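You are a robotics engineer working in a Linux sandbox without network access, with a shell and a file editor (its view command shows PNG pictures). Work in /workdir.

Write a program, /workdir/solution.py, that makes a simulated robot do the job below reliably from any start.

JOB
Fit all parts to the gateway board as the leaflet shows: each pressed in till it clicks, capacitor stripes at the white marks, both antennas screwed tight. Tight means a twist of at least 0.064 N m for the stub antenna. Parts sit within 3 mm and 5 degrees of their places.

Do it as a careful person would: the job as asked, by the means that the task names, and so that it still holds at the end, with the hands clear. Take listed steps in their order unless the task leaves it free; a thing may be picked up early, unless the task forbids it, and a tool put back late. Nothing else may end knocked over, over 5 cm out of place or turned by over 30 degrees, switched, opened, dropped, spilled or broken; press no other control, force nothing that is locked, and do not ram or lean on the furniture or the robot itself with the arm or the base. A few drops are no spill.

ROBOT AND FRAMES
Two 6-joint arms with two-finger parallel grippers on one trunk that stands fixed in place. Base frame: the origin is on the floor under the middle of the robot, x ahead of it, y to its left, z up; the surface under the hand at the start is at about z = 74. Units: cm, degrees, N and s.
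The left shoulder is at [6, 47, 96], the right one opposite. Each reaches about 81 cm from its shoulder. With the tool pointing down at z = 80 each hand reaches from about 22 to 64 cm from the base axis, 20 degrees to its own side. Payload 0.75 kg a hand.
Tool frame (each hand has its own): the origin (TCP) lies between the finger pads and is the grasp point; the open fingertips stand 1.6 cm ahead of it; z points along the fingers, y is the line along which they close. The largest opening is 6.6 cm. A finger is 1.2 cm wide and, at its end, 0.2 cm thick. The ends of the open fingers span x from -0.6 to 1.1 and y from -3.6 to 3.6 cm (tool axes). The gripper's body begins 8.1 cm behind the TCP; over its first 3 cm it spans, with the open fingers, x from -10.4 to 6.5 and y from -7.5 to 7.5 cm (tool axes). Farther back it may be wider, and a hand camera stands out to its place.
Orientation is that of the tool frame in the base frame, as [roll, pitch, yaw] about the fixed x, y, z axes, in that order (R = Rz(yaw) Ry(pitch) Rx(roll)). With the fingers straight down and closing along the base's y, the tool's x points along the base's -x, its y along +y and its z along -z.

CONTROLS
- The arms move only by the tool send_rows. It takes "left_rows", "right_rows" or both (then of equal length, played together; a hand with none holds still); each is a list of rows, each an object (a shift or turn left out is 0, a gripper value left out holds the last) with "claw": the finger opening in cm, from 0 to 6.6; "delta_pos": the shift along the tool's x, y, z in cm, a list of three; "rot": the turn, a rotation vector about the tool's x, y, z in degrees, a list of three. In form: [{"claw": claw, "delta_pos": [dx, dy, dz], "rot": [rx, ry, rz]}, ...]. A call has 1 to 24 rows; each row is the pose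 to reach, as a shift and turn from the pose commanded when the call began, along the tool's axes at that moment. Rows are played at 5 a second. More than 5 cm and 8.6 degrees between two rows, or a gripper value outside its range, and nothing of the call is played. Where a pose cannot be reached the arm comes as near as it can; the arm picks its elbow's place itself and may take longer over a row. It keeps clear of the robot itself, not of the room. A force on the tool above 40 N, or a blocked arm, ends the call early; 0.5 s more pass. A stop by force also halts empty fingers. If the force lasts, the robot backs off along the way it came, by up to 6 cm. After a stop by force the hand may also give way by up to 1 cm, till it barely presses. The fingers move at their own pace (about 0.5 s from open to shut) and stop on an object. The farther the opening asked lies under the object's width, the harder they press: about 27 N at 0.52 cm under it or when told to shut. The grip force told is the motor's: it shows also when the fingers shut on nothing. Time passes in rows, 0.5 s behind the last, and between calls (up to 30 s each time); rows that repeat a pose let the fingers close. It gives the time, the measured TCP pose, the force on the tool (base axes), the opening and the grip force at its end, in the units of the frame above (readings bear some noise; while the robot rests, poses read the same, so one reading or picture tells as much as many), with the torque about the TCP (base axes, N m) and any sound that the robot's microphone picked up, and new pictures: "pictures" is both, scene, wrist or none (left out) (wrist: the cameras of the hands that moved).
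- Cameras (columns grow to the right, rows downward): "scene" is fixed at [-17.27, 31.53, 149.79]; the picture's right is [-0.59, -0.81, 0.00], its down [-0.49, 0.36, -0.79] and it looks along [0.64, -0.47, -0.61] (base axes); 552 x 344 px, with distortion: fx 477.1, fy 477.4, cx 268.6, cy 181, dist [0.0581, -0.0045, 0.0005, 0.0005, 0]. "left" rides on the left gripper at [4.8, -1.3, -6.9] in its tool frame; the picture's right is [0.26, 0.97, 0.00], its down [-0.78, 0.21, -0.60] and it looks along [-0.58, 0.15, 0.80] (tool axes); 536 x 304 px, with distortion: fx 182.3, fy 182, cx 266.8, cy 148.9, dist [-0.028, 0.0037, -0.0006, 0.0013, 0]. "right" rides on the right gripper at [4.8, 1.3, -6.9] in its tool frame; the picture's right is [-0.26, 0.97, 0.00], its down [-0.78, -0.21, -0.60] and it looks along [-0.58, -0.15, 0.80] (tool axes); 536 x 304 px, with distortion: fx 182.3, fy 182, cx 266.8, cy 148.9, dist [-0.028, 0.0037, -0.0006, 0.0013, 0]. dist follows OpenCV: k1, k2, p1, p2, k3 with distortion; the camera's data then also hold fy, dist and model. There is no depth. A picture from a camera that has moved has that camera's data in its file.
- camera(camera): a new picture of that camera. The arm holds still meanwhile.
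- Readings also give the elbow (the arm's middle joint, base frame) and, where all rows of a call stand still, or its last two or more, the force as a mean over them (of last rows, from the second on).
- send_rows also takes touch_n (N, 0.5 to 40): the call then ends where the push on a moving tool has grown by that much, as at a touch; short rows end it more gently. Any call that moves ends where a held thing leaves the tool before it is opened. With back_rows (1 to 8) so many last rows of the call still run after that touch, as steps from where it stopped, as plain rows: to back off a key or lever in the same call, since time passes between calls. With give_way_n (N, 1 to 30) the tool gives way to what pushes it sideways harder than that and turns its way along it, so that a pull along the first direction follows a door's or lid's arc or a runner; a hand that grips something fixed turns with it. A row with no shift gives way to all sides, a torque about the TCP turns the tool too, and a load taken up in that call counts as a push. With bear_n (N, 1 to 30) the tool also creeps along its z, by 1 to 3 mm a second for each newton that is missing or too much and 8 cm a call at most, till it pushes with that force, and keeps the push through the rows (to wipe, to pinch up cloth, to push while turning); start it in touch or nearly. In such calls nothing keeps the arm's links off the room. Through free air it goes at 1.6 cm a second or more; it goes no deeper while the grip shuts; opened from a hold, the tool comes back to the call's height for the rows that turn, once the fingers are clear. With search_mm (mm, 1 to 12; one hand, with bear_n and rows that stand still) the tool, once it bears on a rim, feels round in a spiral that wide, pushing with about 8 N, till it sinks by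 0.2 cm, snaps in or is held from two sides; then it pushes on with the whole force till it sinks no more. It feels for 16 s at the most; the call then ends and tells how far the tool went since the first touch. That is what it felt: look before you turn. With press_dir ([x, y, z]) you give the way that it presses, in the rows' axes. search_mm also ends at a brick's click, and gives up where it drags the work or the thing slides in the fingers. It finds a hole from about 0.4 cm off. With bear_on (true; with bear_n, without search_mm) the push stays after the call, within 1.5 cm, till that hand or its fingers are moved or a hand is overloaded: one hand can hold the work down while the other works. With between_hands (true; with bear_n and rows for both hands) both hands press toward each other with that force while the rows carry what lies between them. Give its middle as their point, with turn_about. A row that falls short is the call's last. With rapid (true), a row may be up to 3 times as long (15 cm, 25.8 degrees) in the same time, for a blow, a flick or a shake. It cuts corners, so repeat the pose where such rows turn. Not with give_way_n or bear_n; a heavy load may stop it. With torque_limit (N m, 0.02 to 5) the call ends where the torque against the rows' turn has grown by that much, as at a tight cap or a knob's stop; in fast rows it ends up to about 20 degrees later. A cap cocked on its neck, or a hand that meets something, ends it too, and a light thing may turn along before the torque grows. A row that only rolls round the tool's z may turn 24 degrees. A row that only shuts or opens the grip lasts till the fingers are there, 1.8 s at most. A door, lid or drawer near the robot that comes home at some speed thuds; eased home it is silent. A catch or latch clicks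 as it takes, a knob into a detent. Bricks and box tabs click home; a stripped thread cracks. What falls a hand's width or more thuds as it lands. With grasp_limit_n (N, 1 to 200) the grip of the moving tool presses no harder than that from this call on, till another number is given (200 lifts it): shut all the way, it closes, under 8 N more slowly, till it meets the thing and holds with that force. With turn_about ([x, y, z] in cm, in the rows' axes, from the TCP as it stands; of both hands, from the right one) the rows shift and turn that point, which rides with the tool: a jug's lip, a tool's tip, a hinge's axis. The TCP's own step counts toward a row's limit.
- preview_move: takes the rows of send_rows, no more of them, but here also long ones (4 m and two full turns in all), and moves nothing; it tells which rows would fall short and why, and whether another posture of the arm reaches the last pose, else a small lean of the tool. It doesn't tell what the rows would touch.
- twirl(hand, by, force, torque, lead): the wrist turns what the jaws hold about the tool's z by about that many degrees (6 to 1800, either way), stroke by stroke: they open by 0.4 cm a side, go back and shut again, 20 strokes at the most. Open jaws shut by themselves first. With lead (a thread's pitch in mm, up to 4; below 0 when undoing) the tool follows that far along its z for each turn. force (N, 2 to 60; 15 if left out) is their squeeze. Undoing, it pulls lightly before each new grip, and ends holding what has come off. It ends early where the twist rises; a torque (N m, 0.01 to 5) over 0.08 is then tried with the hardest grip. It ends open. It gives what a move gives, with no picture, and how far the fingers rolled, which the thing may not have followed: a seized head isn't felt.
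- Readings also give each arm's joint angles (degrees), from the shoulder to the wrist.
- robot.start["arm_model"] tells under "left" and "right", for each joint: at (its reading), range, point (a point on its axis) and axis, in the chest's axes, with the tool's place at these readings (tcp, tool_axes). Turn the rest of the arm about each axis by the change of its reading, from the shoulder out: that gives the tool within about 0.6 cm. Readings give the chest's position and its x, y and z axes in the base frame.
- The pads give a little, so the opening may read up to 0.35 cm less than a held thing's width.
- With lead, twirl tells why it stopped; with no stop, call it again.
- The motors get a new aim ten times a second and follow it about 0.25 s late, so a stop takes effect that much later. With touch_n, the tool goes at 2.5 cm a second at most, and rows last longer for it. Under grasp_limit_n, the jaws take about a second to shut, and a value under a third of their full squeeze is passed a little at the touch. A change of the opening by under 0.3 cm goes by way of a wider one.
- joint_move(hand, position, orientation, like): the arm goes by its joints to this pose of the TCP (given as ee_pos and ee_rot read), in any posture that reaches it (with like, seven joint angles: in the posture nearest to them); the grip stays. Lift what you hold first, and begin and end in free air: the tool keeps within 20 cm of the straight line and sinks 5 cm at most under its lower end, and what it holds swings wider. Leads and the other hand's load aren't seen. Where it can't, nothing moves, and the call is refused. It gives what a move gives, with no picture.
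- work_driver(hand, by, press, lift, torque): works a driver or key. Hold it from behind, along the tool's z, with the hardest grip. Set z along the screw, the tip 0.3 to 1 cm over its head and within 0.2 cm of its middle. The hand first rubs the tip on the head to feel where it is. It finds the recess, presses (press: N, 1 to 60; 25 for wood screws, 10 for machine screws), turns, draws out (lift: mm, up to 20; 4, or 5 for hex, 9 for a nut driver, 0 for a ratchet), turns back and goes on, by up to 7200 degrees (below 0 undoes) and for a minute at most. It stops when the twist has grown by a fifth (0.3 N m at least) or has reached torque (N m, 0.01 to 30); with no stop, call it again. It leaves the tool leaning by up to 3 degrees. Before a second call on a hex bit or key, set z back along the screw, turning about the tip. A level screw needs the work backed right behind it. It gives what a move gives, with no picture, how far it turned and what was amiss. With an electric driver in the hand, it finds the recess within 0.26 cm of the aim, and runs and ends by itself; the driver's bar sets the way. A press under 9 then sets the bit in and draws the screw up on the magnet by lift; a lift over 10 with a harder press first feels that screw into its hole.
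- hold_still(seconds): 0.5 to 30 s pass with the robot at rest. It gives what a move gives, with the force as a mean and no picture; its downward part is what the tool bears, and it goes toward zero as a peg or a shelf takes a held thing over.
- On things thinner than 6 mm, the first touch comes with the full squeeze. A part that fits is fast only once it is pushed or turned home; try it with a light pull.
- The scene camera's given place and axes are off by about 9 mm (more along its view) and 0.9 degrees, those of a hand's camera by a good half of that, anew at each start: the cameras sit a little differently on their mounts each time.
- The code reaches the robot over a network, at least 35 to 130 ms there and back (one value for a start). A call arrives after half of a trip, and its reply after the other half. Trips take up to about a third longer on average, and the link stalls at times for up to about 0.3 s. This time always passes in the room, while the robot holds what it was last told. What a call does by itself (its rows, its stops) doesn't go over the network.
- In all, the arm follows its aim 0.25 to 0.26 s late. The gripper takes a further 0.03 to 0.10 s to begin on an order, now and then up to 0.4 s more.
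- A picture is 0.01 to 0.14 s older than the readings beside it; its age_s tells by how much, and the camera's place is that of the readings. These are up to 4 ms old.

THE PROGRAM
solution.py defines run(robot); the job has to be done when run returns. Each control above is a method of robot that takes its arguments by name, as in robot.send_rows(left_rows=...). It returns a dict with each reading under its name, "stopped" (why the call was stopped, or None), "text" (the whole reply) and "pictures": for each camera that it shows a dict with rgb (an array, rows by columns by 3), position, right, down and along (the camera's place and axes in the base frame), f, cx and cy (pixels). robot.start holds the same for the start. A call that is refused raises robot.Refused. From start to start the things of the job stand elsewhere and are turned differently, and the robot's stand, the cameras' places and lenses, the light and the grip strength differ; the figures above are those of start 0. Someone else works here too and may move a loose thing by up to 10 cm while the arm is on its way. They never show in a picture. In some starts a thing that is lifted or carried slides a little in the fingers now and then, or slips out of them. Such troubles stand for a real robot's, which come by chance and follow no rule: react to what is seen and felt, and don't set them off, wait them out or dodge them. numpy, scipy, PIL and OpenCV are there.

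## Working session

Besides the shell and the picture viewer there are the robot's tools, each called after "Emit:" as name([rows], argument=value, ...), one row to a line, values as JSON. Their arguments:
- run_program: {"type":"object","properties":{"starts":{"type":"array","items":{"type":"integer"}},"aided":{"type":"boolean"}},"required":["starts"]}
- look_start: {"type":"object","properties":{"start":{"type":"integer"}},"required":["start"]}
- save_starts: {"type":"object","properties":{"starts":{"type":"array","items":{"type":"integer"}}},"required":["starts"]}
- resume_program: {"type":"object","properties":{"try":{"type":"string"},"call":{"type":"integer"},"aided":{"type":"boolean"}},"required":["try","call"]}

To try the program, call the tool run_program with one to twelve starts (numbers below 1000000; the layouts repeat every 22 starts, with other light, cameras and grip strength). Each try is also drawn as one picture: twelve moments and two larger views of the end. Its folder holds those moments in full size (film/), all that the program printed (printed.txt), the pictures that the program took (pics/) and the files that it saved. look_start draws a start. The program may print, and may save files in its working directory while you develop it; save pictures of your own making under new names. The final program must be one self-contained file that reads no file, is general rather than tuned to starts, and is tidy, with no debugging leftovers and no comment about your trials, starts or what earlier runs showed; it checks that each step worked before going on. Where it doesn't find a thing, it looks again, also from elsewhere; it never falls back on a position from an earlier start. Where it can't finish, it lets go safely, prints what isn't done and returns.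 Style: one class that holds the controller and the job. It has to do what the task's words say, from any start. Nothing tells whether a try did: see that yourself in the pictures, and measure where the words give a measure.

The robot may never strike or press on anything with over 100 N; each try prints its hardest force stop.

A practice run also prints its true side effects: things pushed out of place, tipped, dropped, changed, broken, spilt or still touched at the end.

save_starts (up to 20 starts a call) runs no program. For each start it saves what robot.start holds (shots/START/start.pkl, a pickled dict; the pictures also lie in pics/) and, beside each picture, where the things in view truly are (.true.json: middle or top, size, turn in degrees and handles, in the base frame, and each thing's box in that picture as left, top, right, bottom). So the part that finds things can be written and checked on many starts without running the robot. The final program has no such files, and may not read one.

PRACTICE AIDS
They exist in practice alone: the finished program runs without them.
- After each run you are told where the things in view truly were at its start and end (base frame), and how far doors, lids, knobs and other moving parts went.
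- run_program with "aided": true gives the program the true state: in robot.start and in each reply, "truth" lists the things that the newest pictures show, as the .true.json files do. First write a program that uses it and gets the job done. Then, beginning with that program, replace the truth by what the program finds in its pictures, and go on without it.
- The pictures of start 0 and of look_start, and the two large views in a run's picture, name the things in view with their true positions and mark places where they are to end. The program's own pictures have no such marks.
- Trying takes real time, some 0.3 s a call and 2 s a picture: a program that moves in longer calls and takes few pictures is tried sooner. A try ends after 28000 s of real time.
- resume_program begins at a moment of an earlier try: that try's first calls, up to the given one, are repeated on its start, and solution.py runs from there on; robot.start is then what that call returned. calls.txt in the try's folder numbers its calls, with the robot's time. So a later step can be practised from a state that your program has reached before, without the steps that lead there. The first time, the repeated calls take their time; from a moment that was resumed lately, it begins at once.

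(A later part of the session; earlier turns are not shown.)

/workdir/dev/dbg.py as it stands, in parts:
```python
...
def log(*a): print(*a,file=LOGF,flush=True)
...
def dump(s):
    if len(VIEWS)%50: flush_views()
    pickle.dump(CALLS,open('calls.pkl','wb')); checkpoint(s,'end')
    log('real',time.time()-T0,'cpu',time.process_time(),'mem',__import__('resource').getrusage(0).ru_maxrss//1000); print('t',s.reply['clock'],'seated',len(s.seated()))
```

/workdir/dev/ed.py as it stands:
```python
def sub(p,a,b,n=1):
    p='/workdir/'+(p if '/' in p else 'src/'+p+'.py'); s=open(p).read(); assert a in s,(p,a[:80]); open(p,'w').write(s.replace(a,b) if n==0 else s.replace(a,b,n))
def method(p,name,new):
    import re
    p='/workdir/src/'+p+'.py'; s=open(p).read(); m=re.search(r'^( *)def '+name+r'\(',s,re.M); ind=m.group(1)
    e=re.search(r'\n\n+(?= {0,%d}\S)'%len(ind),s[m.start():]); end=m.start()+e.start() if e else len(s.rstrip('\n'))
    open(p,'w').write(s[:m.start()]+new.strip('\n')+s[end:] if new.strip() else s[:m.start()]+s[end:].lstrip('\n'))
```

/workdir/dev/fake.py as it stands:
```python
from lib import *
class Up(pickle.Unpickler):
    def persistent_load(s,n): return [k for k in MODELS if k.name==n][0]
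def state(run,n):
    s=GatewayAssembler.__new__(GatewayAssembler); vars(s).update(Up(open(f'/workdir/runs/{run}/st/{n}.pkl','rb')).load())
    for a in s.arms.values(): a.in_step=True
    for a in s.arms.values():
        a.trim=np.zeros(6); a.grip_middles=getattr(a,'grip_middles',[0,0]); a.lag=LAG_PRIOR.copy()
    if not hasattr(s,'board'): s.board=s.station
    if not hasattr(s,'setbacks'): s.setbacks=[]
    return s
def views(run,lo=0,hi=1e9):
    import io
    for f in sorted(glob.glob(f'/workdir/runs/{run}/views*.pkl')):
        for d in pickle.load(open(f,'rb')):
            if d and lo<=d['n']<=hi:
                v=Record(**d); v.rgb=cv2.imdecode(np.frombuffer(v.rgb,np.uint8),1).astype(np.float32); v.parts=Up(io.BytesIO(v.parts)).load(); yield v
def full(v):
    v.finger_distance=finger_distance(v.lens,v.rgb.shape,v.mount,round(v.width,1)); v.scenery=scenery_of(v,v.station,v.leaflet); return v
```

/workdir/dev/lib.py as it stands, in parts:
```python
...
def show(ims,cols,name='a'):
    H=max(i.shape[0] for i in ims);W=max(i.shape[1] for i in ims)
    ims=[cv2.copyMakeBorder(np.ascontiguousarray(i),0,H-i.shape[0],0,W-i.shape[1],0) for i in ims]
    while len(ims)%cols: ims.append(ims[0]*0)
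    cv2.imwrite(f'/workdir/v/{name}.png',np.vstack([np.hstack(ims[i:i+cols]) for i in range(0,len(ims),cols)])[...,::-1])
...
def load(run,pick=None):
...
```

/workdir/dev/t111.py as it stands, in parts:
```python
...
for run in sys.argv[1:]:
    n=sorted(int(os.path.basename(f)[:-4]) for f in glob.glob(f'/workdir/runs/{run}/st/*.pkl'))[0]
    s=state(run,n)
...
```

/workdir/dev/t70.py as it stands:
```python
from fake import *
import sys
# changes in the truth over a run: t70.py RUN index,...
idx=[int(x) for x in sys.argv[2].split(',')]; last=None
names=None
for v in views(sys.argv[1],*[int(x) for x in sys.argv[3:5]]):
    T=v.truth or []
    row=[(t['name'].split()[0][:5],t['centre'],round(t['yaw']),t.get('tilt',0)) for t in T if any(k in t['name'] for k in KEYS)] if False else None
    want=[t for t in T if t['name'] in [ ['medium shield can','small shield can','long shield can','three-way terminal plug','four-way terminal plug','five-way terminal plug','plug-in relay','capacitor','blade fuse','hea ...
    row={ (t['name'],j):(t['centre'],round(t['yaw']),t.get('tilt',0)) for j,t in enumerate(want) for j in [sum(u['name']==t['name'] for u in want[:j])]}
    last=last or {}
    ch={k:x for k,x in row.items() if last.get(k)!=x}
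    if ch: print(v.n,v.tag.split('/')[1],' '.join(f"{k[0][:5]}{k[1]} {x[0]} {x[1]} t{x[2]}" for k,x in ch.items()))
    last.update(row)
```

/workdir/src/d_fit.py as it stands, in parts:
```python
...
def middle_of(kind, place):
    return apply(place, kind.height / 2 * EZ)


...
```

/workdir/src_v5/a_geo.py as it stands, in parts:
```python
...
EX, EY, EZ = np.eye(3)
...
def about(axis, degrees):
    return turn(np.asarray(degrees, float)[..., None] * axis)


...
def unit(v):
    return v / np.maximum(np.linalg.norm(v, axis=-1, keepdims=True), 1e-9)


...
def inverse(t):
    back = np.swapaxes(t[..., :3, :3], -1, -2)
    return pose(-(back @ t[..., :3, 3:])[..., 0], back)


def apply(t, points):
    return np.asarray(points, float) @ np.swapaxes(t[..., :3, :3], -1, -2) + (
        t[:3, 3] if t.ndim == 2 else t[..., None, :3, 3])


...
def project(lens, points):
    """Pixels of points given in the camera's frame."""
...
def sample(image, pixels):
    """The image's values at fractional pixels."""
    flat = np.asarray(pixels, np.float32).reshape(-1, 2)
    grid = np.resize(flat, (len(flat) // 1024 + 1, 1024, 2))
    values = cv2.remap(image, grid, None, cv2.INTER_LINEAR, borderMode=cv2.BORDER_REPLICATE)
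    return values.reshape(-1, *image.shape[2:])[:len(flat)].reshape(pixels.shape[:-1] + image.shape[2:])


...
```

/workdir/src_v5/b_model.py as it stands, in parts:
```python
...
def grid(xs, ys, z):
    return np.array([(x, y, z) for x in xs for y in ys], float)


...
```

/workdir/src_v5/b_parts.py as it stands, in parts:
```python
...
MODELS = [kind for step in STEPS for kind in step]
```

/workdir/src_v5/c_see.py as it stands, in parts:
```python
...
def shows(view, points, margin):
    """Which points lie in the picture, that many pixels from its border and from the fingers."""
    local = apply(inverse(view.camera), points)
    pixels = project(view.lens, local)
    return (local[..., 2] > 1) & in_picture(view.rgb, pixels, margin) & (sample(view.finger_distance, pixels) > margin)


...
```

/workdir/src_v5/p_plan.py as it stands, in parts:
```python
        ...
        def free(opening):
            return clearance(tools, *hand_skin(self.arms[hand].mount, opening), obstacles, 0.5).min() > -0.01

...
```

```bash
cd /workdir; sed -n 85,207p src/d_fit.py; sed -n 225,368p src/d_fit.py
```

```text
    doubtful = chances * ((view.scenery[v0:v1, u0:u1, None] >> np.arange(len(PLAIN))) & np.isin(PLAIN, doubts))
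    evidence = ((chances - doubtful) @ EVIDENCE + doubtful @ np.where(EVIDENCE > 0, 0, 2 * EVIDENCE).clip(-1)).astype(np.float32)
    around = cv2.medianBlur(np.clip(tone[..., 2] + 40, 0, 255).astype(np.uint8), 2 * int(0.35 * scale) + 3) - 40.0
    for material, (sign, weight) in SPOTS.items():
        spots = cv2.GaussianBlur(np.maximum(sign * (tone[..., 2] - around), 0), (0, 0), 0.06 * scale)
        evidence[..., MATERIALS.index(material)] += weight * np.clip(spots / 6 - 0.5, -1, 1)
    return Record(view=view, window=np.s_[v0:v1, u0:u1], rgb=rgb, tones=tone, lens=lens, camera=view.camera, free=free,
                  evidence=evidence * free[..., None], blurred={}, rays=rays, scale=scale)


def softened(patch, kind, blur):
    """A patch's evidence for a part's materials, one below the other, blurred; details are widened first."""
    if (blur, kind.name) not in patch.blurred:
        layers = []
        for material in kind.samples.palette:
            layer, width = patch.evidence[..., material], 2 * int(0.7 * blur * patch.scale) + 1
            if MATERIALS[material] != kind.colour:
                layer = cv2.dilate(layer, np.ones((width, width)))
            layers.append(cv2.GaussianBlur(layer, (0, 0), max(blur * patch.scale, 0.5)) * patch.free)
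        patch.blurred[blur, kind.name] = np.concatenate(layers)
    return patch.blurred[blur, kind.name]


def rough_scores(kind, places, patches, blur):
    """How well the colours bear out each pose of a part, in square cm; the evidence is blurred by that many cm."""
    total, samples = 0, kind.samples
    for patch in patches:
        rows = patch.rgb.shape[0]
        local = (inverse(patch.camera) @ places).astype(np.float32)
        pixels = project(patch.lens, apply(local, samples.points))
        pixels[..., 1] = np.clip(pixels[..., 1], 0, rows - 1) + rows * samples.layers
        eyes = inverse(local)[:, :3, 3] - kind.height / 2 * EZ
        facing = np.maximum(unit(eyes) @ samples.normals.T, 0) * samples.seen[(eyes @ DIRECTIONS.T).argmax(1)]
        size = (patch.lens[0] / patch.scale) ** 2 / (eyes ** 2).sum(1)
        total = total + size * (facing * sample(softened(patch, kind, blur), pixels)).sum(1)
    return total


def drawn(kind, place, patch):
    """The material that each pixel of a patch shows if the part lies there; -1 beside the part."""
    eye = inverse(place) @ patch.camera
    rays = patch.rays @ eye[:3, :3].T
    inside = np.isfinite(entry(kind.hull, eye[:3, 3], rays))
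    picture = np.full(inside.shape, -1)
    picture[inside] = kind.materials[first_piece(kind.pieces, eye[:3, 3], rays[inside])[0]]
    return picture


def fine_score(kind, place, patches):
    """The evidence for a pose from pixels and edges, and the area of the part in sight (square cm)."""
    score = most = 0
    for patch in patches:
        picture = drawn(kind, place, patch)
        edges = find_edges(kind, place, patch, 1.5)
        score += 0.06 * (edges.weights * (edges.strength * np.exp(-edges.errors ** 2) - 0.3)).sum()
        score += np.take_along_axis(patch.evidence, picture[..., None], 2).sum() / patch.scale ** 2
        most += ((picture >= 0) & (picture != MATERIALS.index("mirror")) & patch.free).sum() / patch.scale ** 2
    return score, most


def middle_of(kind, place):
    return apply(place, kind.height / 2 * EZ)


def moved(kind, places, steps):
    """Poses of a part nudged about its middle."""
    return nudged(places @ pose(kind.height / 2 * EZ), steps) @ pose(-kind.height / 2 * EZ)


def find_edges(kind, place, patch, reach):
    """Where the part's visible edges lie in a patch: points, their normals in the picture and the offsets found."""
    edges, eye = kind.edges, inverse(place) @ patch.camera
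    facing = (unit(eye[:3, 3] - edges.points)[:, None] * edges.normals).sum(-1)
    rim = facing.prod(1) < 0
    crease = (facing.min(1) > 0.25) & (edges.normals.prod(1).sum(1) < 0.5) & (reach < 3)
    keep = np.nonzero(rim | crease)[0]
    keep = keep[first_piece(kind.pieces, eye[:3, 3], edges.points[keep] - eye[:3, 3])[1] > 0.997]
    local = inverse(eye)
    pixels, normals = line_normals(patch.lens, apply(local, edges.points[keep]), edges.directions[keep] @ local[:3, :3].T)
    beside = pixels + np.array([-1.2, 1.2])[:, None, None] * normals
    rays = sight_lines(patch.lens, np.r_[beside.reshape(-1, 2), [[0, 0]]])[:-1] @ eye[:3, :3].T
    first, second = kind.materials[first_piece(kind.pieces, eye[:3, 3], rays)[0]].reshape(2, -1)
    offsets = np.arange(-reach, reach + 0.01, 0.5)

    def rise(image, gap):
        return across(image, pixels, normals, offsets + gap) - across(image, pixels, normals, offsets - gap)

    change, rows = rise(patch.evidence, 1.25), np.arange(len(keep))
    agreement = change[rows, :, second] - change[rows, :, first]
    sharpness = np.linalg.norm(rise(patch.tones, 0.75), axis=-1) - np.linalg.norm(rise(patch.tones, 2.25), axis=-1) / 3
    response = np.sqrt(np.maximum(sharpness, 0) / SHARP) * (0.6 + 0.4 * np.clip(agreement, -1, 1))
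    errors, strength = peak(response + (reach >= 3) * agreement / 2, offsets)
    free = sample(patch.free.astype(np.float32), pixels + np.array([-2.0, 2.0])[:, None, None] * normals).min(0) > 0.99
    clear = free & ((first != second) | crease[keep])
    return Record(points=apply(place, edges.points[keep][clear]), normals=normals[clear], errors=errors[clear],
                  weights=np.where(first != second, 1, 0.5)[clear], strength=np.minimum(strength, 1)[clear])


def fit_edges(kind, place, patches, prior=None, reaches=(4, 3, 2, 1.5, 1.5)):
    """Refines a part's pose by its edges; the prior tells how well the pose is known beforehand."""
    prior = np.diag(1 / np.square([0.5] * 3 + [10] * 3)) if prior is None else prior
    start, lift = place, pose(kind.height / 2 * EZ)
    for reach in reaches:
        slopes, errors = [], []
        for patch in patches:
            edges = find_edges(kind, place, patch, reach)
            trust = edges.weights * edges.strength * (edges.strength > 0.25)
            along = pixel_slopes(patch.lens, patch.camera, edges.points, edges.normals)
            slopes.append(step_slopes(along, edges.points, middle_of(kind, place)) * trust[:, None])
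            errors.append(edges.errors * trust)
        step = robust_step(np.concatenate(slopes), np.concatenate(errors), 0.15 + reach / 7, 4 * prior,
                           difference(place @ lift, start @ lift))[0]
        place = moved(kind, place, step)
    return place


def edge_support(kind, place, patches):
    """The share of a part's edges that the patches show where this pose has them."""
    found = [find_edges(kind, place, patch, 1.5) for patch in patches]
    return (sum((edges.weights * edges.strength * np.exp(-edges.errors ** 2 / 2)).sum() for edges in found)
            / (sum(edges.weights.sum() for edges in found) + 1))


    mask = covered_by(before, [Record(kind=part.kind, place=before.tool @ part.in_hand)], 0.08) & (before.finger_distance > 1.5)
    a, b = slopes(before), slopes(now)
    return (a * b).sum() >= 0.56 * np.sqrt((a * a).sum() * (b * b).sum())


# Per round of the search: blur, shift and turn of the trials, trials for each pose, poses kept.
SEARCH_ROUNDS = ((0.3, 0.45, 5, 3, 40), (0.3, 0.22, 8, 8, 20), (0.3, 0.13, 6, 12, 10), (0.12, 0.1, 4, 20, 6),
                 (0.06, 0.06, 2.5, 25, 3))


def distinct(kind, places):
    """The poses that differ clearly from all before them."""
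    turned = (places[:, None, :3, :3] @ kind.symmetry).reshape(len(places), -1, 9)
    alike = (turned @ places[:, :3, :3].reshape(-1, 9).T).max(1) > 1 + 2 * np.cos(np.radians(14))
    middles = apply(places, [kind.height / 2 * EZ])[:, 0]
    alike &= np.linalg.norm(middles[:, None] - middles, axis=-1) < 0.6
    return places[~np.tril(alike, -1).any(1)]


def sunk(kind, places, ground):
    """How deep each pose puts a part into the table or into one of the ground's bodies."""
    corners = apply(places, kind.hull.vertices[::1 + len(kind.hull.vertices) // 24])
    depth = TABLE_HEIGHT - corners[..., 2]
    for body in ground:
        depth = np.maximum(depth, -(corners @ body.normals.T + body.heights).max(-1))
    return np.maximum(depth.max(-1) - 0.12, 0)


def search_part(kind, blob, site, patches, rng):
    """The poses on a blob's line of sight that the colours bear out best: flat on the floor, and leaning."""
    def on_ray(heights):
        return blob.eye + np.multiply.outer((site.floor + heights - blob.eye[2]) / blob.ray[2], blob.ray)

    spins = pose(rotation=about(EZ, np.arange(0, 360 / len(kind.symmetry[:2]), 15)))[:, None]
    middles = on_ray(apply(kind.rests, [kind.bulk[0].vertices.mean(0)])[:, 0, 2])
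    flat = (pose(middles * [1, 1, 0] + site.floor * EZ) @ spins @ kind.rests).reshape(-1, 4, 4)
    leaning = pose(on_ray(rng.uniform(0.3, 2.2, 250)), Rotation.random(250, random_state=rng).as_matrix())
    found = []
    for places, freedom in ((flat, [1, 1, 0, 0, 0, 1]), (leaning @ pose(-kind.height / 2 * EZ), 1)):
        if found and not site.may_lean:
            return found[0], []
        if found:
            tipped = rng.normal(0, [0.2] * 3 + [15] * 3, (16, len(found[0]), 6))
            places = np.r_[places, moved(kind, found[0], tipped).reshape(-1, 4, 4)]
        for blur, shift, swing, tries, kept in SEARCH_ROUNDS:
            steps = rng.standard_t(3, (max(tries, 200 // len(places)), len(places), 6)) * np.repeat([shift, swing], 3) * freedom
            trials = np.r_[[places], moved(kind, places, steps)]
            scores = (rough_scores(kind, trials.reshape(-1, 4, 4), patches, blur).reshape(trials.shape[:2])
                      - 4 * sunk(kind, trials, site.ground))
            best = np.argsort(-scores.max(0))[:3 * kept]
            places = distinct(kind, trials[scores.argmax(0)[best], best])[:kept]
        found.append(places)
    return found


def greyness(place, patches, spots, normals):
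    """For each row of spots on a capacitor, how far all but one lack the sleeve's blue (0 to 1), and how well it is seen."""
    total, weight = 0, 1e-6
    for patch in patches:
        local = inverse(patch.camera) @ place
        pixels = project(patch.lens, apply(local, spots))
        free, rgb = sample(patch.free.astype(np.float32), pixels) > 0.99, sample(patch.rgb, pixels)
        eye, fingers = patch.camera[:3, 3], fingers_at(patch.view.tool, patch.view.width)
        before_fingers = nearest_entry(fingers, eye, apply(place, spots) - eye) > 1
        free |= before_fingers & (sample(patch.view.finger_distance[patch.window], pixels) < 2)
        blue = np.sort(np.where(free, (rgb[..., 2] - rgb[..., 0]) / (rgb[..., 2] + 8), 0))[:, -2]
        facing = (unit(inverse(local)[:3, 3] - spots.mean(1)) * normals).sum(1)
        trust = np.clip(2.5 * (facing - 0.15), 0, 1) * (free.mean(1) > 0.6)
        total, weight = total + trust * np.clip((0.42 - blue) / 0.22, 0, 1), weight + trust
    return np.array([total, weight])


def capacitor_aligned(place, patches):
    """A capacitor's pose, turned so that its bare top and its stripe lie where it is not blue, and how clearly the stripe shows."""
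    angles = np.arange(0, 360, 3)
    outward = about(EZ, angles) @ -EX
    radii = outward[:, None] * np.linspace(0, 1, 6)[:, None]
    ends = [place, place @ pose(4.17 * EZ, about(EX, 180))]
    bare = [greyness(end, patches, 0.4 * radii + 3.57 * EZ, EZ).mean(1) @ (1, -0.3) for end in ends]
    place = ends[int(bare[1] > bare[0] + 0.05)]
    grey, seen = (greyness(place, patches, 0.78 * outward[:, None] + 0.28 * radii + 3.57 * EZ, EZ) + [[0.03], [0.1]]
                  + 0.7 * greyness(place, patches, 1.07 * outward[:, None] + np.outer(np.linspace(1, 3.2, 6), EZ), outward))
    apart = np.abs(wrapped(angles[:, None] - angles))
    scores = np.where(apart < 24, 1 / 15, np.where(apart < 42, -0.5 / 12, 0)) @ (grey / seen)
    pins = np.zeros(len(angles))
    for patch in patches:
        local = inverse(patch.camera) @ place
        if unit(inverse(local)[:3, 3])[2] < 0.35:
            pixels = project(patch.lens, apply(local, 0.5 * outward[:, None] + np.outer([0.05, 0.15, 0.25, 0.35], EZ)))
            pins += sample(cv2.GaussianBlur(patch.evidence[..., MATERIALS.index("pin")], (0, 0), 0.8), pixels).mean(1)
    best = np.argmax(scores + 0.06 * (pins + np.roll(pins, len(angles) // 2)))
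    return place @ pose(rotation=about(EZ, angles[best])), scores[best]


def wire_holes_seen(kind, place, patches):
    """For a plug, the number of patches that show its wire holes where this pose has them, less those that show a blank face."""
    holes, total = np.array([piece.vertices.mean(0) for piece in kind.pieces if piece.material == "hole"]), 0
    for patch in patches if len(holes) else ():
        local = inverse(patch.camera) @ place
        dark, light = (project(patch.lens, apply(local, (row + np.linspace(-0.25, 0.25, 5)[:, None, None] * EZ).reshape(-1, 3)))
                       for row in (holes, (holes[1:] + holes[:-1]) / 2))
        if sample(patch.free.astype(np.float32), dark).mean() > 0.7 and patch.scale > 8:
            levels = [np.log(sample(patch.rgb[..., 1], row) + 8).reshape(5, -1).mean(1) for row in (light, dark)]
            facing = -unit(inverse(local)[:3, 3] - holes.mean(0))[0]
            total += np.clip(facing / 0.15 - 1, 0, 1) * np.clip((levels[0] - levels[1]).max() / 0.15 - 1, -1, 1)
    return total


def telling_faces(kind, place):
    """The directions, of a part's top and its front, that tell it from its twins and cannot be seen from above."""
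    faces = [place[:3, 2]] + [-place[:3, 0]] * ("plug" in kind.name or "card" in kind.name)
    return [face for face in faces if abs(face[2]) < 0.7]


def twins_of(kind, place):
    """Kinds and poses that look much like this one."""
    turns = [np.eye(3), *about(np.eye(3), [180] * 3)]
    if kind.name in ("relay", "3-way plug") or "card" in kind.name:
        axis = EY if kind.name == "relay" else EX
        turns += [quarter @ t for quarter in about(axis, [90]) for t in turns]
    lift = pose((kind.height / 2 if "plug" in kind.name else kind.bulk[0].vertices[:, 2].mean()) * EZ)
    alike = [other for other in MODELS if other is kind or "card" in other.name and "card" in kind.name]
    return [(other, place @ lift @ pose(rotation=t) @ inverse(lift)) for other in alike for t in turns]


def coarse_rays(view):
    """The sight lines of every fourth pixel of every fourth row."""
    v, u = np.mgrid[0:view.rgb.shape[0]:4, 0:view.rgb.shape[1]:4]
    return (sight_lines(view.lens, np.stack([u, v], -1) + 1.5) @ view.camera[:3, :3].T).reshape(*u.shape, 3)


def meets(view, rays, bodies, place):
    return np.isfinite(nearest_entry([(body, place) for body in bodies], view.camera[:3, 3], rays))


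def material_bits(view, regions):
    """For each pixel, a bit for each material that is named with one of the coarse regions there."""
    bits = np.zeros(view.rgb.shape[:2], np.uint16)
    for where, materials in regions:
        wide = cv2.resize(cv2.dilate(where.astype(np.uint8), np.ones((3, 3))), bits.shape[::-1])
        bits |= wide * np.uint16(sum(1 << MATERIALS.index(material) for material in materials))
    return bits
```

```bash
cd /workdir; sed -n 400,452p src/d_fit.py; cd dev; cat > t113.py <<'E'
from fake import *
import sys
# rectified tops of examined cans
ims=[]; rows=[]
for run in sys.argv[1:]:
    cps=sorted(int(os.path.basename(f)[:-4]) for f in glob.glob(f'/workdir/runs/{run}/st/*.pkl'))
    V=[v for v in views(run,0,420) if 'examine' in v.tag]
    for n in cps:
        if n>420: break
        vs=[v for v in V if n-4<v.n<=n]
        if not vs: continue
        s=state(run,n)
        for p in s.parts:
            if 'can' in p.kind.name and p.state=='loose' and p.examined:
                for v in vs:
                    if np.linalg.norm(v.camera[:3,3]-p.place[:3,3])<20 and shows(full(v),middle_of(p.kind,p.place),16):
                        t=[t for t in v.truth if t['name'].split()[0]==p.kind.name.split()[0] and 'can' in t['name']]
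                        rows.append((run,v.n,p.kind.name,p.place,v.rgb*v.gains,v.lens,v.camera,t[0].get('tilt',0) if t else -1))
pickle.dump(rows,open('/tmp/cans.pkl','wb')); print(len(rows))
for run,n,name,place,rgb,lens,cam,tilt in rows[::max(1,len(rows)//40)][:48]:
    k=[k for k in MODELS if k.name==name][0]; half=k.bulk[0].vertices.max(0)
    g=grid(np.linspace(-1.2,1.2,120)*half[0],np.linspace(-1.2,1.2,120)*half[1],1.2)
    im=sample(rgb,project(lens,apply(inverse(cam)@place,g))).reshape(120,120,3).copy(); cv2.putText(im,f'{name[:3]}{tilt}',(2,10),0,.4,(255,0,0),1); ims.append(im)
show(ims,10)
E
python t113.py 027_start{1,3,10,11,13,14,15,16,17,18} 026_start{4,6,7,8} 2>&1 | tail -3
```

```text
    if kind.name == "capacitor" and abs(place[2, 2]) < 0.7:
        up = unit(EZ - place[2, 2] * place[:3, 2])
    elif kind.name == "capacitor" and place[2, 2] > 0:
        up = place[:3, 2]
    place = moved(kind, place, np.r_[0, 0, 0, unit(np.cross(up, EZ)) * slant(-up)])
    return shifted(place, (floor - apply(place, kind.hull.vertices)[:, 2].min()) * EZ)


def free_to_roll(prior, place):
    """The prior for a pose, eased for turns about the part's own axis."""
    off_axis = np.eye(6) - np.outer(np.r_[0, 0, 0, place[:3, 2]], np.r_[0, 0, 0, place[:3, 2]])
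    return off_axis @ prior @ off_axis + (np.eye(6) - off_axis) / 60


def resting_prior(kind, place):
    """How well the pose of a part that rests flat is known beforehand."""
    prior = np.diag(1 / np.square([0.5, 0.5, 0.07, 0.5, 0.5, 10]))
    return free_to_roll(prior, place) if kind.name == "capacitor" else prior


def polish(kind, place, patches, floor=None):
    """The best of a pose and its look-alikes once their edges are fitted; flat on the floor if one is given."""
    def refined(other, spot, reaches):
        return fit_edges(other, spot, patches, None if floor is None else resting_prior(other, spot), reaches)

    twins = twins_of(kind, refined(kind, place, (4, 3, 2)))
    if kind.name == "capacitor":
        twins = [(kind, capacitor_aligned(spot, patches)[0]) for _, spot in twins[:2]]
    if floor is not None:
        twins = [(other, laid(other, spot, floor)) for other, spot in twins]
    twins.sort(key=lambda twin: -rough_scores(twin[0], twin[1][None], patches, 0)[0])
    end_for_end = [twin for twin in twins[3:] if twin[1][:3, 2] @ twins[0][1][:3, 2] < -0.7]
    face_about = [twin for twin in twins[3:] if twin[0] is twins[0][0] and len(kind.symmetry) == 1
                  and twin[1][:3, 2] @ twins[0][1][:3, 2] > 0.7]
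    fits = []
    for other, spot in twins[:3] + end_for_end[:1] + face_about[:1]:
        spot = refined(other, spot, (3, 2, 1.5))
        score, most = fine_score(other, spot, patches)
        score += 1.5 * wire_holes_seen(other, spot, patches)
        fits.append(Record(kind=other, place=spot, score=score, most=most, flat=floor is not None))
    return max(fits, key=lambda fit: fit.score)


def recognise(kinds, blob, site, patches, rng):
    """The kind of part and the pose that best explain a blob; site tells what it may rest on."""
    starts = ([], [])
    for kind in kinds:
        for group, places in zip(starts, search_part(kind, blob, site, patches, rng)):
            group += [(rough_scores(kind, place[None], patches, 0)[0], kind, place) for place in places]
    fits = [polish(kind, place, patches, floor) for group, floor, count in zip(starts, (site.floor, None), (2, 1))
            for _, kind, place in sorted(group, key=lambda start: -start[0])[:count + (len(kinds) > 1)]]
    return max(fits, key=lambda fit: fit.score - fit.most * (0.15 + 0.04 * (not fit.flat) + sunk(fit.kind, fit.place, site.ground)))
[ WARN:0@22.929] global loadsave.cpp:1063 imwrite_ Unsupported depth image for selected encoder is fallbacked to CV_8U.
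126
```

View /workdir/v/a.png

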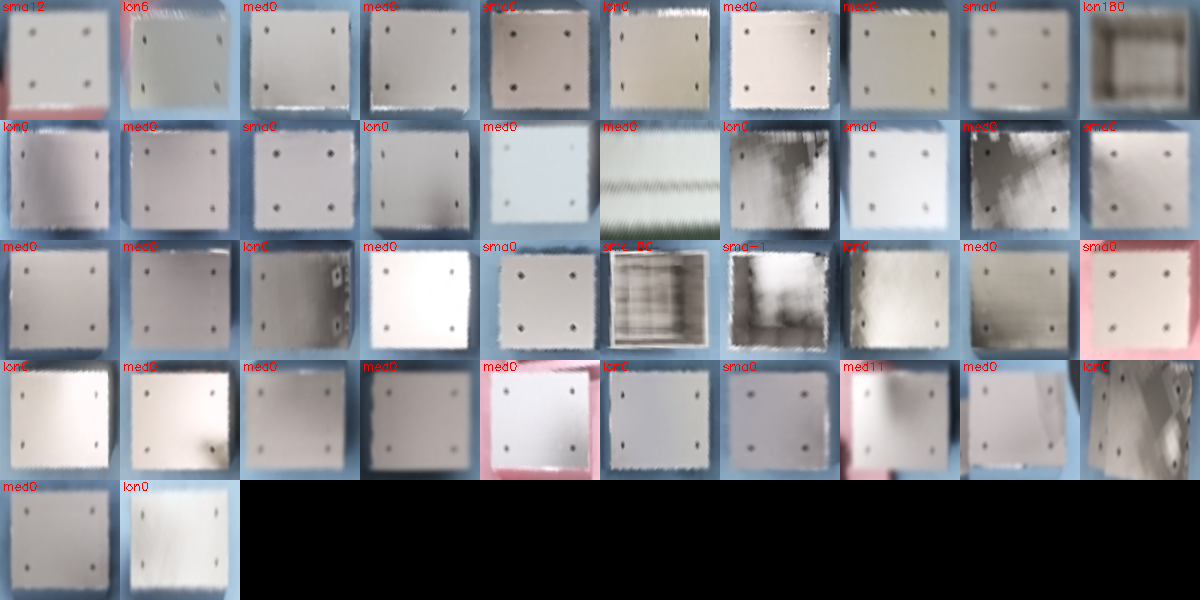

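```bash
cd /workdir/dev; python - <<'E'
from ed import *
sub('d_fit','''def telling_faces(''','''def lid_dots_seen(kind, place, patches):
    """For a can, the number of patches that show the four dots of its lid where this pose has them, less those that do not."""
    corners, total = kind.bulk[0].vertices[kind.bulk[0].vertices[:, 2] > 1], 0
    spots = (corners - 0.62 * np.sign(corners) * (1, 1, 0))[:, None] + grid(*[np.linspace(-0.16, 0.16, 7)] * 2, 0)
    ring = np.r_[[0 * EZ], 0.24 * about(EZ, np.arange(0, 360, 45)) @ EX]
    for patch in patches if "can" in kind.name else ():
        local = inverse(patch.camera) @ place
        pixels = project(patch.lens, apply(local, (spots + ring[:, None, None]).reshape(-1, 3)))
        if patch.scale > 8 and unit(inverse(local)[:3, 3])[2] > 0.5 and sample(patch.free.astype(np.float32), pixels).mean() > 0.8:
            levels = np.log(sample(cv2.GaussianBlur(patch.rgb.mean(2), (0, 0), 0.5), pixels) + 8).reshape(len(ring), 4, -1)
            total += np.clip(np.median((levels[1:].min(0) - levels[0]).max(1)) / 0.05 - 1, -1, 1)
    return total


def telling_faces(''')
E
cat lib.py | head -20; cat > t114.py <<'E'
from fake import *
rows=pickle.load(open('/tmp/cans.pkl','rb')); out=[]
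for run,n,name,place,rgb,lens,cam,tilt in rows:
    kind=[k for k in MODELS if k.name==name][0]
    corners=kind.bulk[0].vertices[kind.bulk[0].vertices[:, 2] > 1]
    spots = (corners - 0.62 * np.sign(corners) * (1, 1, 0))[:, None] + grid(*[np.linspace(-0.16, 0.16, 7)] * 2, 0)
    ring = np.r_[[0 * EZ], 0.24 * about(EZ, np.arange(0, 360, 45)) @ EX]
    local=inverse(cam)@place
    pixels = project(lens, apply(local, (spots + ring[:, None, None]).reshape(-1, 3)))
    levels = np.log(sample(cv2.GaussianBlur(rgb.mean(2), (0, 0), 0.5), pixels) + 8).reshape(len(ring), 4, -1)
    out.append((round(float(np.median((levels[1:].min(0) - levels[0]).max(1))),3),run[4:],n,name[:3],tilt,round(lens[0]/np.linalg.norm(local[:3,3]),1),round(unit(inverse(local)[:3, 3])[2],2)))
out.sort()
for o in out[:32]: print(*o)
print([o[0] for o in out if o[4]>90])
E
python t114.py
```

```text
import os,glob; os.environ['OPENBLAS_NUM_THREADS']='1'
exec(''.join(open(f).read() for f in sorted(glob.glob('/workdir/src/[a-y]_*.py'))))
import pickle,json,time
from scipy.optimize import least_squares
np.set_printoptions(precision=3,suppress=True,linewidth=170)
def show(ims,cols,name='a'):
    H=max(i.shape[0] for i in ims);W=max(i.shape[1] for i in ims)
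    ims=[cv2.copyMakeBorder(np.ascontiguousarray(i),0,H-i.shape[0],0,W-i.shape[1],0) for i in ims]
    while len(ims)%cols: ims.append(ims[0]*0)
    cv2.imwrite(f'/workdir/v/{name}.png',np.vstack([np.hstack(ims[i:i+cols]) for i in range(0,len(ims),cols)])[...,::-1])
def big(rgb,s): return cv2.resize(np.clip(rgb,0,255).astype(np.uint8),None,fx=s,fy=s,interpolation=cv2.INTER_CUBIC)
def dots(im,uv,s,c=(255,0,0),r=1,o=(0,0)):
    for u in np.reshape(uv,(-1,2)): cv2.circle(im,tuple((((u-o+.5)*s-.5)*16).round().astype(int).tolist()),int(r*16),c,-1,cv2.LINE_AA,4)
def wire(im,lens,T,body,s,c=(255,0,0),o=(0,0),vis=True):
    eye=inverse(T)[:3,3]; f=body.planes[:,:3]@eye+body.planes[:,3]>0
    for (a,b),sd in zip(body.lines,body.sides):
        if vis and not f[sd].any(): continue
        if f[sd].all() and body.planes[sd[0],:3]@body.planes[sd[1],:3]>.9: continue
        P=apply(T,np.linspace(a,b,12)); P=P[(P[:,2]>.5)&(np.abs(P[:,:2]).max(1)<2.5*P[:,2])]
        if len(P)>1: cv2.polylines(im,[(((project(lens,P)-o+.5)*s-.5)*16).round().astype(np.int32)],False,c,1,cv2.LINE_AA,4)
-0.019 start16 291 sma -1 13.9 0.84
-0.016 start10 143 lon 180 9.3 0.7
-0.009 start13 317 med 0 16.2 0.35
-0.006 start13 315 med 0 9.9 0.36
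-0.002 start13 316 med 0 10.8 0.33
0.001 start10 140 lon 180 9.4 0.7
0.026 start16 135 sma 180 14.0 0.89
0.045 start7 88 lon 0 14.6 0.87
0.046 start16 197 sma 180 14.0 0.88
0.083 start10 141 lon 180 9.3 0.83
0.088 start16 198 sma 180 14.1 0.84
0.112 start16 290 sma -1 13.8 0.89
0.125 start17 116 sma 0 14.0 0.89
0.126 start7 87 lon 0 13.8 0.87
0.139 start7 105 lon 0 13.7 0.89
0.141 start4 67 med 0 13.9 0.92
0.147 start4 81 med 0 14.1 0.88
0.149 start13 119 med 0 14.2 0.83
0.154 start16 136 sma 180 13.8 0.92
0.167 start10 79 lon 0 12.7 0.82
0.173 start4 66 med 0 14.0 0.89
0.173 start7 70 med 11 14.0 0.88
0.181 start10 78 lon 0 13.3 0.93
0.183 start7 88 med 0 15.3 0.8
0.186 start11 93 med 0 13.9 0.92
0.195 start10 102 sma 0 14.2 0.74
0.21 start8 98 sma 0 14.2 0.81
0.211 start4 82 med 0 14.2 0.83
0.213 start17 79 med 0 14.1 0.96
0.22 start7 68 med 11 14.3 0.76
0.235 start3 148 med 0 14.1 0.92
0.244 start8 50 med 0 14.2 0.74
[-0.016, 0.001, 0.026, 0.046, 0.083, 0.088, 0.154]
```

```bash
cd /workdir/dev; sed -i 's/np.median((levels\[1:\].min(0) - levels\[0\]).max(1))/np.median(levels[1:].min(0) - levels[0],0).max()/; s/out\[:32\]/out[:22]/' t114.py; python t114.py
```

```text
-0.07 start10 140 lon 180 9.4 0.7
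-0.05 start7 106 lon 0 14.0 0.93
-0.043 start16 291 sma -1 13.9 0.84
-0.04 start10 143 lon 180 9.3 0.7
-0.01 start13 317 med 0 16.2 0.35
-0.008 start13 316 med 0 10.8 0.33
-0.007 start13 315 med 0 9.9 0.36
0.002 start7 105 lon 0 13.7 0.89
0.016 start16 135 sma 180 14.0 0.89
0.017 start16 198 sma 180 14.1 0.84
0.032 start16 197 sma 180 14.0 0.88
0.037 start7 88 lon 0 14.6 0.87
0.042 start7 87 lon 0 13.8 0.87
0.059 start10 141 lon 180 9.3 0.83
0.094 start16 290 sma -1 13.8 0.89
0.111 start16 136 sma 180 13.8 0.92
0.113 start17 116 sma 0 14.0 0.89
0.129 start4 67 med 0 13.9 0.92
0.138 start13 119 med 0 14.2 0.83
0.147 start4 81 med 0 14.1 0.88
0.166 start10 79 lon 0 12.7 0.82
0.171 start4 66 med 0 14.0 0.89
[-0.07, -0.04, 0.016, 0.017, 0.032, 0.059, 0.111]
```

```bash
cd /workdir/dev; python - <<'E'
from ed import *
method('d_fit','lid_dots_seen','')
E
grep -v '^  #' ../runs/027_start14/log.txt | cut -c1-250 | awk '/CHECKPOINT 5[5-9]/{f=1} f' | grep -v "^REFIT 1 \[-\?0\. *-\?0\. *-\?0\. " | sed -n 1,75p; python t70.py 027_start14 7 555 900
```

```text
CHECKPOINT 560 capacitor [ 45.9 -31.1  75.5] up[ 0.71 -0.7  -0.  ] m0.67 t1234 cpu 156
PERCEIVE capacitor [ 49.3 -34.4  75.6] up[ 0.66  0.75 -0.  ] m0.89 ex; capacitor [ 45.8 -31.   75.6] up[0.09 1.   0.01] m1.00 ex (1.9s)
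CHECKPOINT 563 capacitor [ 45.8 -31.   75.6] up[0.09 1.   0.01] m1.00 ex t1241 cpu 159
PLAN capacitor [ 45.8 -31.   75.6] up[0.09 1.   0.01] m1.00 ex -> right None more1 slant 5>0 w2.18+1.4 tip[-0.   -0.24  2.58] y[-1.  0.  0.] camup 0.0>0.0 (2.8s)
REFIT 1 [-0.    0.    0.01  0.   -0.13  0.  ] 0.6304568511199404
REFIT 1 [ 0.  0.  0.  0.  0. -0.] 0.6304568511199404
CHECKPOINT 573 capacitor [ 49.3 -34.4  75.6] up[ 0.66  0.75 -0.  ] m0.89 ex t1264 cpu 162
PLAN capacitor [ 49.3 -34.4  75.6] up[ 0.66  0.75 -0.  ] m0.89 ex -> right None more1 slant 19>15 w2.17+1.4 tip[-0.12 -0.21  3.3 ] y[ 0.87 -0.5   0.  ] camup -0.3>-0.3 (2.2s)
REFIT 1 [  -0.51    0.      0.17   32.73 -128.23  122.  ] 0.5069108837860928
TROUBLE the capacitor does not sit in the hand as planned
CHECKPOINT 589 capacitor [29.5 -0.7 75.1] up[-0.  1. -0.] m1.00 t1298 cpu 166
PERCEIVE capacitor [30.  -0.8 75.1] up[ 0.62  0.78 -0.  ] m1.03 ex (0.7s)
PERCEIVE capacitor [30.  -0.1 75.1] up[ 0.72  0.7  -0.  ] m0.89 ex (1.3s)
PERCEIVE capacitor [30.  -0.8 75.1] up[0.54 0.84 0.  ] m0.91 ex (2.0s)
CHECKPOINT 595 capacitor [30.  -0.8 75.1] up[0.54 0.84 0.  ] m0.91 ex t1319 cpu 170
PLAN capacitor [30.  -0.8 75.1] up[0.54 0.84 0.  ] m0.91 ex -> left C1 more0 slant 48>45 w2.18+1.4 tip[-0.03 -0.12  1.74] y[-0.97  0.26  0.  ] camup -0.7>0.7 (0.6s)
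REFIT 1 [-0.05 -0.   -0.02  2.11  0.14 -2.13] 0.8594783135901907
REFIT 1 [ 0. -0.  0.  0. -0.  0.] 0.8594783135901907
REFIT 1 [ 0.  0. -0.  0.  0.  0.] 0.8594783135901907
SIGHT_SOCKET seat [ 0.08 11.88 -0.55] fix [ 0.08 -0.02  0.  ] part-seat [ 0.17 -0.07  1.1  -0.12 -0.39  0.21] (1.0s)
FEEL_IN capacitor True off [-0.08  0.04  0.24 -0.39  0.87  1.09] depth 0.60 (0.0s)
PRESS_HOME capacitor True off [-0.11  0.05  0.01 -1.1   1.26  1.67] (0.0s)
CHECKPOINT 615 capacitor [ 32.9 -30.7  75.1] up[ 0.87 -0.49 -0.  ] m0.89 t1360 cpu 172
PERCEIVE capacitor [ 32.2 -30.6  75. ] up[ 0.62 -0.79  0.  ] m1.06 ex (0.7s)
PERCEIVE capacitor [ 32.2 -30.6  75.1] up[ 0.67 -0.74  0.  ] m0.90 ex (1.2s)
CHECKPOINT 619 capacitor [ 32.2 -30.6  75.1] up[ 0.67 -0.74  0.  ] m0.90 ex t1376 cpu 175
PLAN capacitor [ 32.2 -30.6  75.1] up[ 0.67 -0.74  0.  ] m0.90 ex -> right None more2 slant 45>45 w2.15+1.4 tip[-0.25  0.25  2.46] y[-0.71 -0.71  0.  ] camup -0.7>0.7 (1.8s)
REFIT 1 [-0.01 -0.    0.    0.    0.02 -0.  ] 0.14999745004334925
REFIT 1 [ 0.  0. -0.  0. -0.  0.] 0.14999745004334925
CHECKPOINT 635 capacitor [ 32.4 -30.5  75.8] up[ 0. -0. -1.] m0.90 t1412 cpu 177
PERCEIVE capacitor [ 32.4 -30.5  75.7] up[ 0. -0. -1.] m0.45 ex (1.0s)
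CHECKPOINT 638 capacitor [ 32.4 -30.5  75.7] up[ 0. -0. -1.] m0.45 ex t1419 cpu 179
PLAN capacitor [ 32.4 -30.5  75.7] up[ 0. -0. -1.] m0.45 ex -> right None more1 slant 45>45 w2.18+1.4 tip[-0.   -0.36  2.46] y[ 1. -0.  0.] camup 0.7>-0.7 (1.4s)
REFIT 1 [-0.02  0.   -0.03 -0.   -0.18  0.  ] 0.291812413877529
TROUBLE it found no way there; nothing moved
CHECKPOINT 653 capacitor [ 32.6 -30.3  75.8] up[-0. -0. -1.] m0.45 t1454 cpu 182
PERCEIVE capacitor [ 32.6 -30.3  75.7] up[-0.  0. -1.] m0.48 ex (0.9s)
CHECKPOINT 656 capacitor [ 32.6 -30.3  75.7] up[-0.  0. -1.] m0.48 ex t1462 cpu 183
PLAN capacitor [ 32.6 -30.3  75.7] up[-0.  0. -1.] m0.48 ex -> right None more1 slant 45>45 w2.18+1.4 tip[-0.   -0.36  2.46] y[ 1. -0.  0.] camup 0.7>-0.7 (1.6s)
REFIT 1 [-0.02 -0.   -0.03  0.   -0.14 -0.  ] 0.14999745004334925
TROUBLE it found no way there; nothing moved
CHECKPOINT 674 capacitor [ 32.6 -30.7  75.1] up[0. 1. 0.] m0.48 t1499 cpu 186
PERCEIVE capacitor [ 32.2 -30.8  75. ] up[-0.45  0.89  0.  ] m1.07 ex (1.0s)
CHECKPOINT 677 capacitor [ 32.2 -30.8  75. ] up[-0.45  0.89  0.  ] m1.07 ex t1509 cpu 187
PLAN capacitor [ 32.2 -30.8  75. ] up[-0.45  0.89  0.  ] m1.07 ex -> right None more1 slant 19>21 w2.18+1.4 tip[ 0.06 -0.23  1.98] y[0.97 0.26 0.  ] camup 0.3>0.2 (0.9s)
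REFIT 1 [ 0.01 -0.    0.01  0.   -0.01  0.  ] 0.3439803207087906
REFIT 1 [ 0. -0. -0.  0. -0. -0.] 0.3439803207087906
CHECKPOINT 688 capacitor [29.3 -0.7 75.1] up[-0.  1. -0.] m1.07 t1531 cpu 189
PERCEIVE capacitor [29.1 -0.5 75. ] up[-0.33  0.94  0.  ] m0.86 ex (0.8s)
CHECKPOINT 691 capacitor [29.1 -0.5 75. ] up[-0.33  0.94  0.  ] m0.86 ex t1540 cpu 191
PLAN capacitor [29.1 -0.5 75. ] up[-0.33  0.94  0.  ] m0.86 ex -> left C2 more0 slant 48>45 w2.18+0.9 tip[-0.   -0.12  1.74] y[-1.  0.  0.] camup -0.7>0.7 (0.6s)
REFIT 1 [ 0.02  0.   -0.01  2.12 -0.35 -2.12] 0.8258484583108283
REFIT 1 [ 0.  0. -0. -0.  0. -0.] 0.8258484583108283
SIGHT_SOCKET seat [-0.    8.53 -0.52] fix [-0.    0.03  0.03] part-seat [ 0.03 -0.08  1.05 -0.05 -0.35  0.23] (1.5s)
FEEL_IN capacitor False off [-0.02  0.04  0.4  -0.73  0.85  1.22] depth 0.60 (0.1s)
FEEL_IN capacitor False off [ 0.01  0.01  0.44 -4.62  3.28  2.13] depth 0.60 (0.1s)
FEEL_IN capacitor False off [ 0.03 -0.24  0.49 -0.46  0.79  0.99] depth 0.60 (0.1s)
FEEL_IN capacitor False off [ 0.08  0.22  0.52 -0.9   1.97  1.98] depth 0.60 (0.1s)
FEEL_IN capacitor False off [-0.15 -0.17  0.52 -2.68  1.96  0.88] depth 0.60 (0.1s)
FEEL_IN capacitor False off [-0.19  0.2   0.5   0.32  0.95  0.96] depth 0.60 (0.1s)
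TROUBLE the capacitor does not go into C2
CHECKPOINT 770 capacitor [34.2 25.3 75.1] up[0.01 1.   0.  ] m0.86 t1655 cpu 195
PERCEIVE capacitor [34.4 25.2 75. ] up[-0.01  1.    0.  ] m1.15 ex (0.7s)
CHECKPOINT 773 capacitor [34.4 25.2 75. ] up[-0.01  1.    0.  ] m1.15 ex t1663 cpu 196
PLAN capacitor [34.4 25.2 75. ] up[-0.01  1.    0.  ] m1.15 ex -> left C2 more0 slant 45>45 w2.18+1.4 tip[-0.   -0.36  1.74] y[-1.  0.  0.] camup -0.7>0.7 (0.5s)
REFIT 1 [-0.1  -0.   -0.02 -8.47 -0.01  8.5 ] 0.8728149540249948
REFIT 1 [ 0.  0. -0.  0. -0.  0.] 0.8728149540249948
SIGHT_SOCKET seat [ 0.02  8.55 -0.53] fix [0.02 0.05 0.02] part-seat [ 0.19 -0.09  1.22 -0.46 -0.24  0.05] (1.2s)
FEEL_IN capacitor False off [ 0.17 -0.04  0.78 -0.43  0.06  0.77] depth 0.60 (0.0s)
FEEL_IN capacitor False off [-0.07 -0.03  0.89 -0.2  -0.34 -0.21] depth 0.60 (0.1s)
FEEL_IN capacitor False off [ 0.1   0.16  0.93 -0.21 -0.7   1.15] depth 0.60 (0.1s)
FEEL_IN capacitor False off [-0.04  0.15  0.96 -0.13 -0.97  0.93] depth 0.60 (0.1s)
FEEL_IN capacitor False off [ 0.08 -0.26  0.72  0.32 -0.26  0.34] depth 0.60 (0.1s)
FEEL_IN capacitor False off [0.04 0.22 0.96 0.17 0.06 0.1 ] depth 0.60 (0.0s)
FEEL_IN capacitor False off [-0.07 -0.26  0.81  0.08 -0.4   0.02] depth 0.60 (0.0s)
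562 look_from capac0 [45.7, -30.8, 75.6] 174 t90 capac1 [49.2, -34.1, 75.6] -96 t90
569 pick capac0 [46.1, -30.7, 78.6] 173 t90
570 go_over capac0 [28.9, -0.5, 76.3] -168 t91
576 go_over capac0 [29.7, -0.6, 75.1] 180 t90
582 pick capac1 [49.4, -33.7, 78.5] -94 t90
586 go_over capac1 [32.0, -30.4, 76.2] 60 t90
591 look_from capac1 [32.0, -30.5, 75.1] 60 t90
603 pick capac0 [30.8, -0.6, 78.2] 180 t90
605 go_over capac0 [47.8, 2.0, 79.4] -89 t1
606 sight_socket capac0 [48.2, 1.8, 78.9] -89 t0
617 look_from capac0 [48.0, 1.9, 77.8] -90 t1
629 pick capac1 [31.9, -30.5, 77.9] 59 t91
632 go_over capac1 [32.4, -30.2, 77.0] 150 t178
637 look_from capac1 [32.3, -30.4, 75.8] 150 t180
645 pick capac1 [32.3, -30.3, 78.8] 150 t180
650 go_over capac1 [32.5, -30.2, 77.1] 68 t179
655 look_from capac1 [32.5, -30.2, 75.8] 69 t180
666 pick capac1 [32.2, -30.1, 78.8] 69 t180
671 go_over capac1 [32.4, -30.5, 76.3] 15 t90
676 look_from capac1 [32.0, -30.7, 75.1] 21 t90
684 pick capac1 [31.5, -30.9, 78.1] 21 t90
685 go_over capac1 [29.1, -0.8, 76.5] -62 t90
690 look_from capac1 [28.9, -0.3, 75.1] -60 t90
701 pick capac1 [28.4, 0.5, 77.9] -59 t90
703 go_over capac1 [48.0, -1.6, 79.7] -88 t1
704 sight_socket capac1 [48.0, -1.6, 78.9] -88 t1
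715 insert capac0 [48.0, 1.9, 78.0] -90 t1 capac1 [47.9, -1.5, 78.4] -88 t1
728 insert capac0 [48.0, 1.9, 77.8] -90 t1 capac1 [48.2, -1.6, 79.7] -86 t7
736 insert capac1 [48.1, -1.9, 78.7] -88 t1
744 insert capac1 [48.1, -1.4, 78.9] -87 t2
753 insert capac1 [48.0, -1.7, 78.7] -88 t3
764 insert capac1 [47.6, -1.1, 78.8] -88 t1
767 go_over capac0 [48.0, 2.0, 77.8] -90 t1 capac1 [33.8, 25.5, 76.2] -63 t88
772 look_from capac1 [34.0, 25.4, 75.1] 161 t90
781 pick capac1 [33.9, 25.4, 77.9] 160 t90
782 go_over capac1 [48.3, -1.4, 79.7] -90 t2
783 sight_socket capac1 [48.2, -1.5, 79.1] -90 t2
791 insert capac0 [48.0, 1.9, 77.8] -90 t0 capac1 [48.3, -1.6, 79.2] -90 t1
801 insert capac1 [47.8, -1.5, 79.2] -91 t1
810 insert capac1 [48.1, -1.4, 79.2] -90 t1
820 insert capac1 [48.0, -1.3, 79.2] -90 t1
830 insert capac1 [48.1, -1.8, 79.1] -91 t1
839 insert capac1 [48.1, -1.3, 79.0] -91 t2
847 insert capac1 [48.0, -1.7, 79.0] -91 t1
857 insert capac1 [47.9, -1.3, 79.3] -91 t1
860 go_over capac1 [33.1, 24.2, 76.7] -136 t46
865 look_from capac1 [32.8, 23.5, 75.1] 154 t90
875 pick capac1 [33.4, 23.0, 77.8] 156 t90
876 go_over capac1 [47.9, -1.5, 79.6] -93 t1
877 sight_socket capac1 [48.2, -1.5, 79.1] -92 t0
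887 look_from capac0 [47.9, 1.9, 77.8] -90 t0 capac1 [48.0, -1.5, 77.9] -90 t2
```

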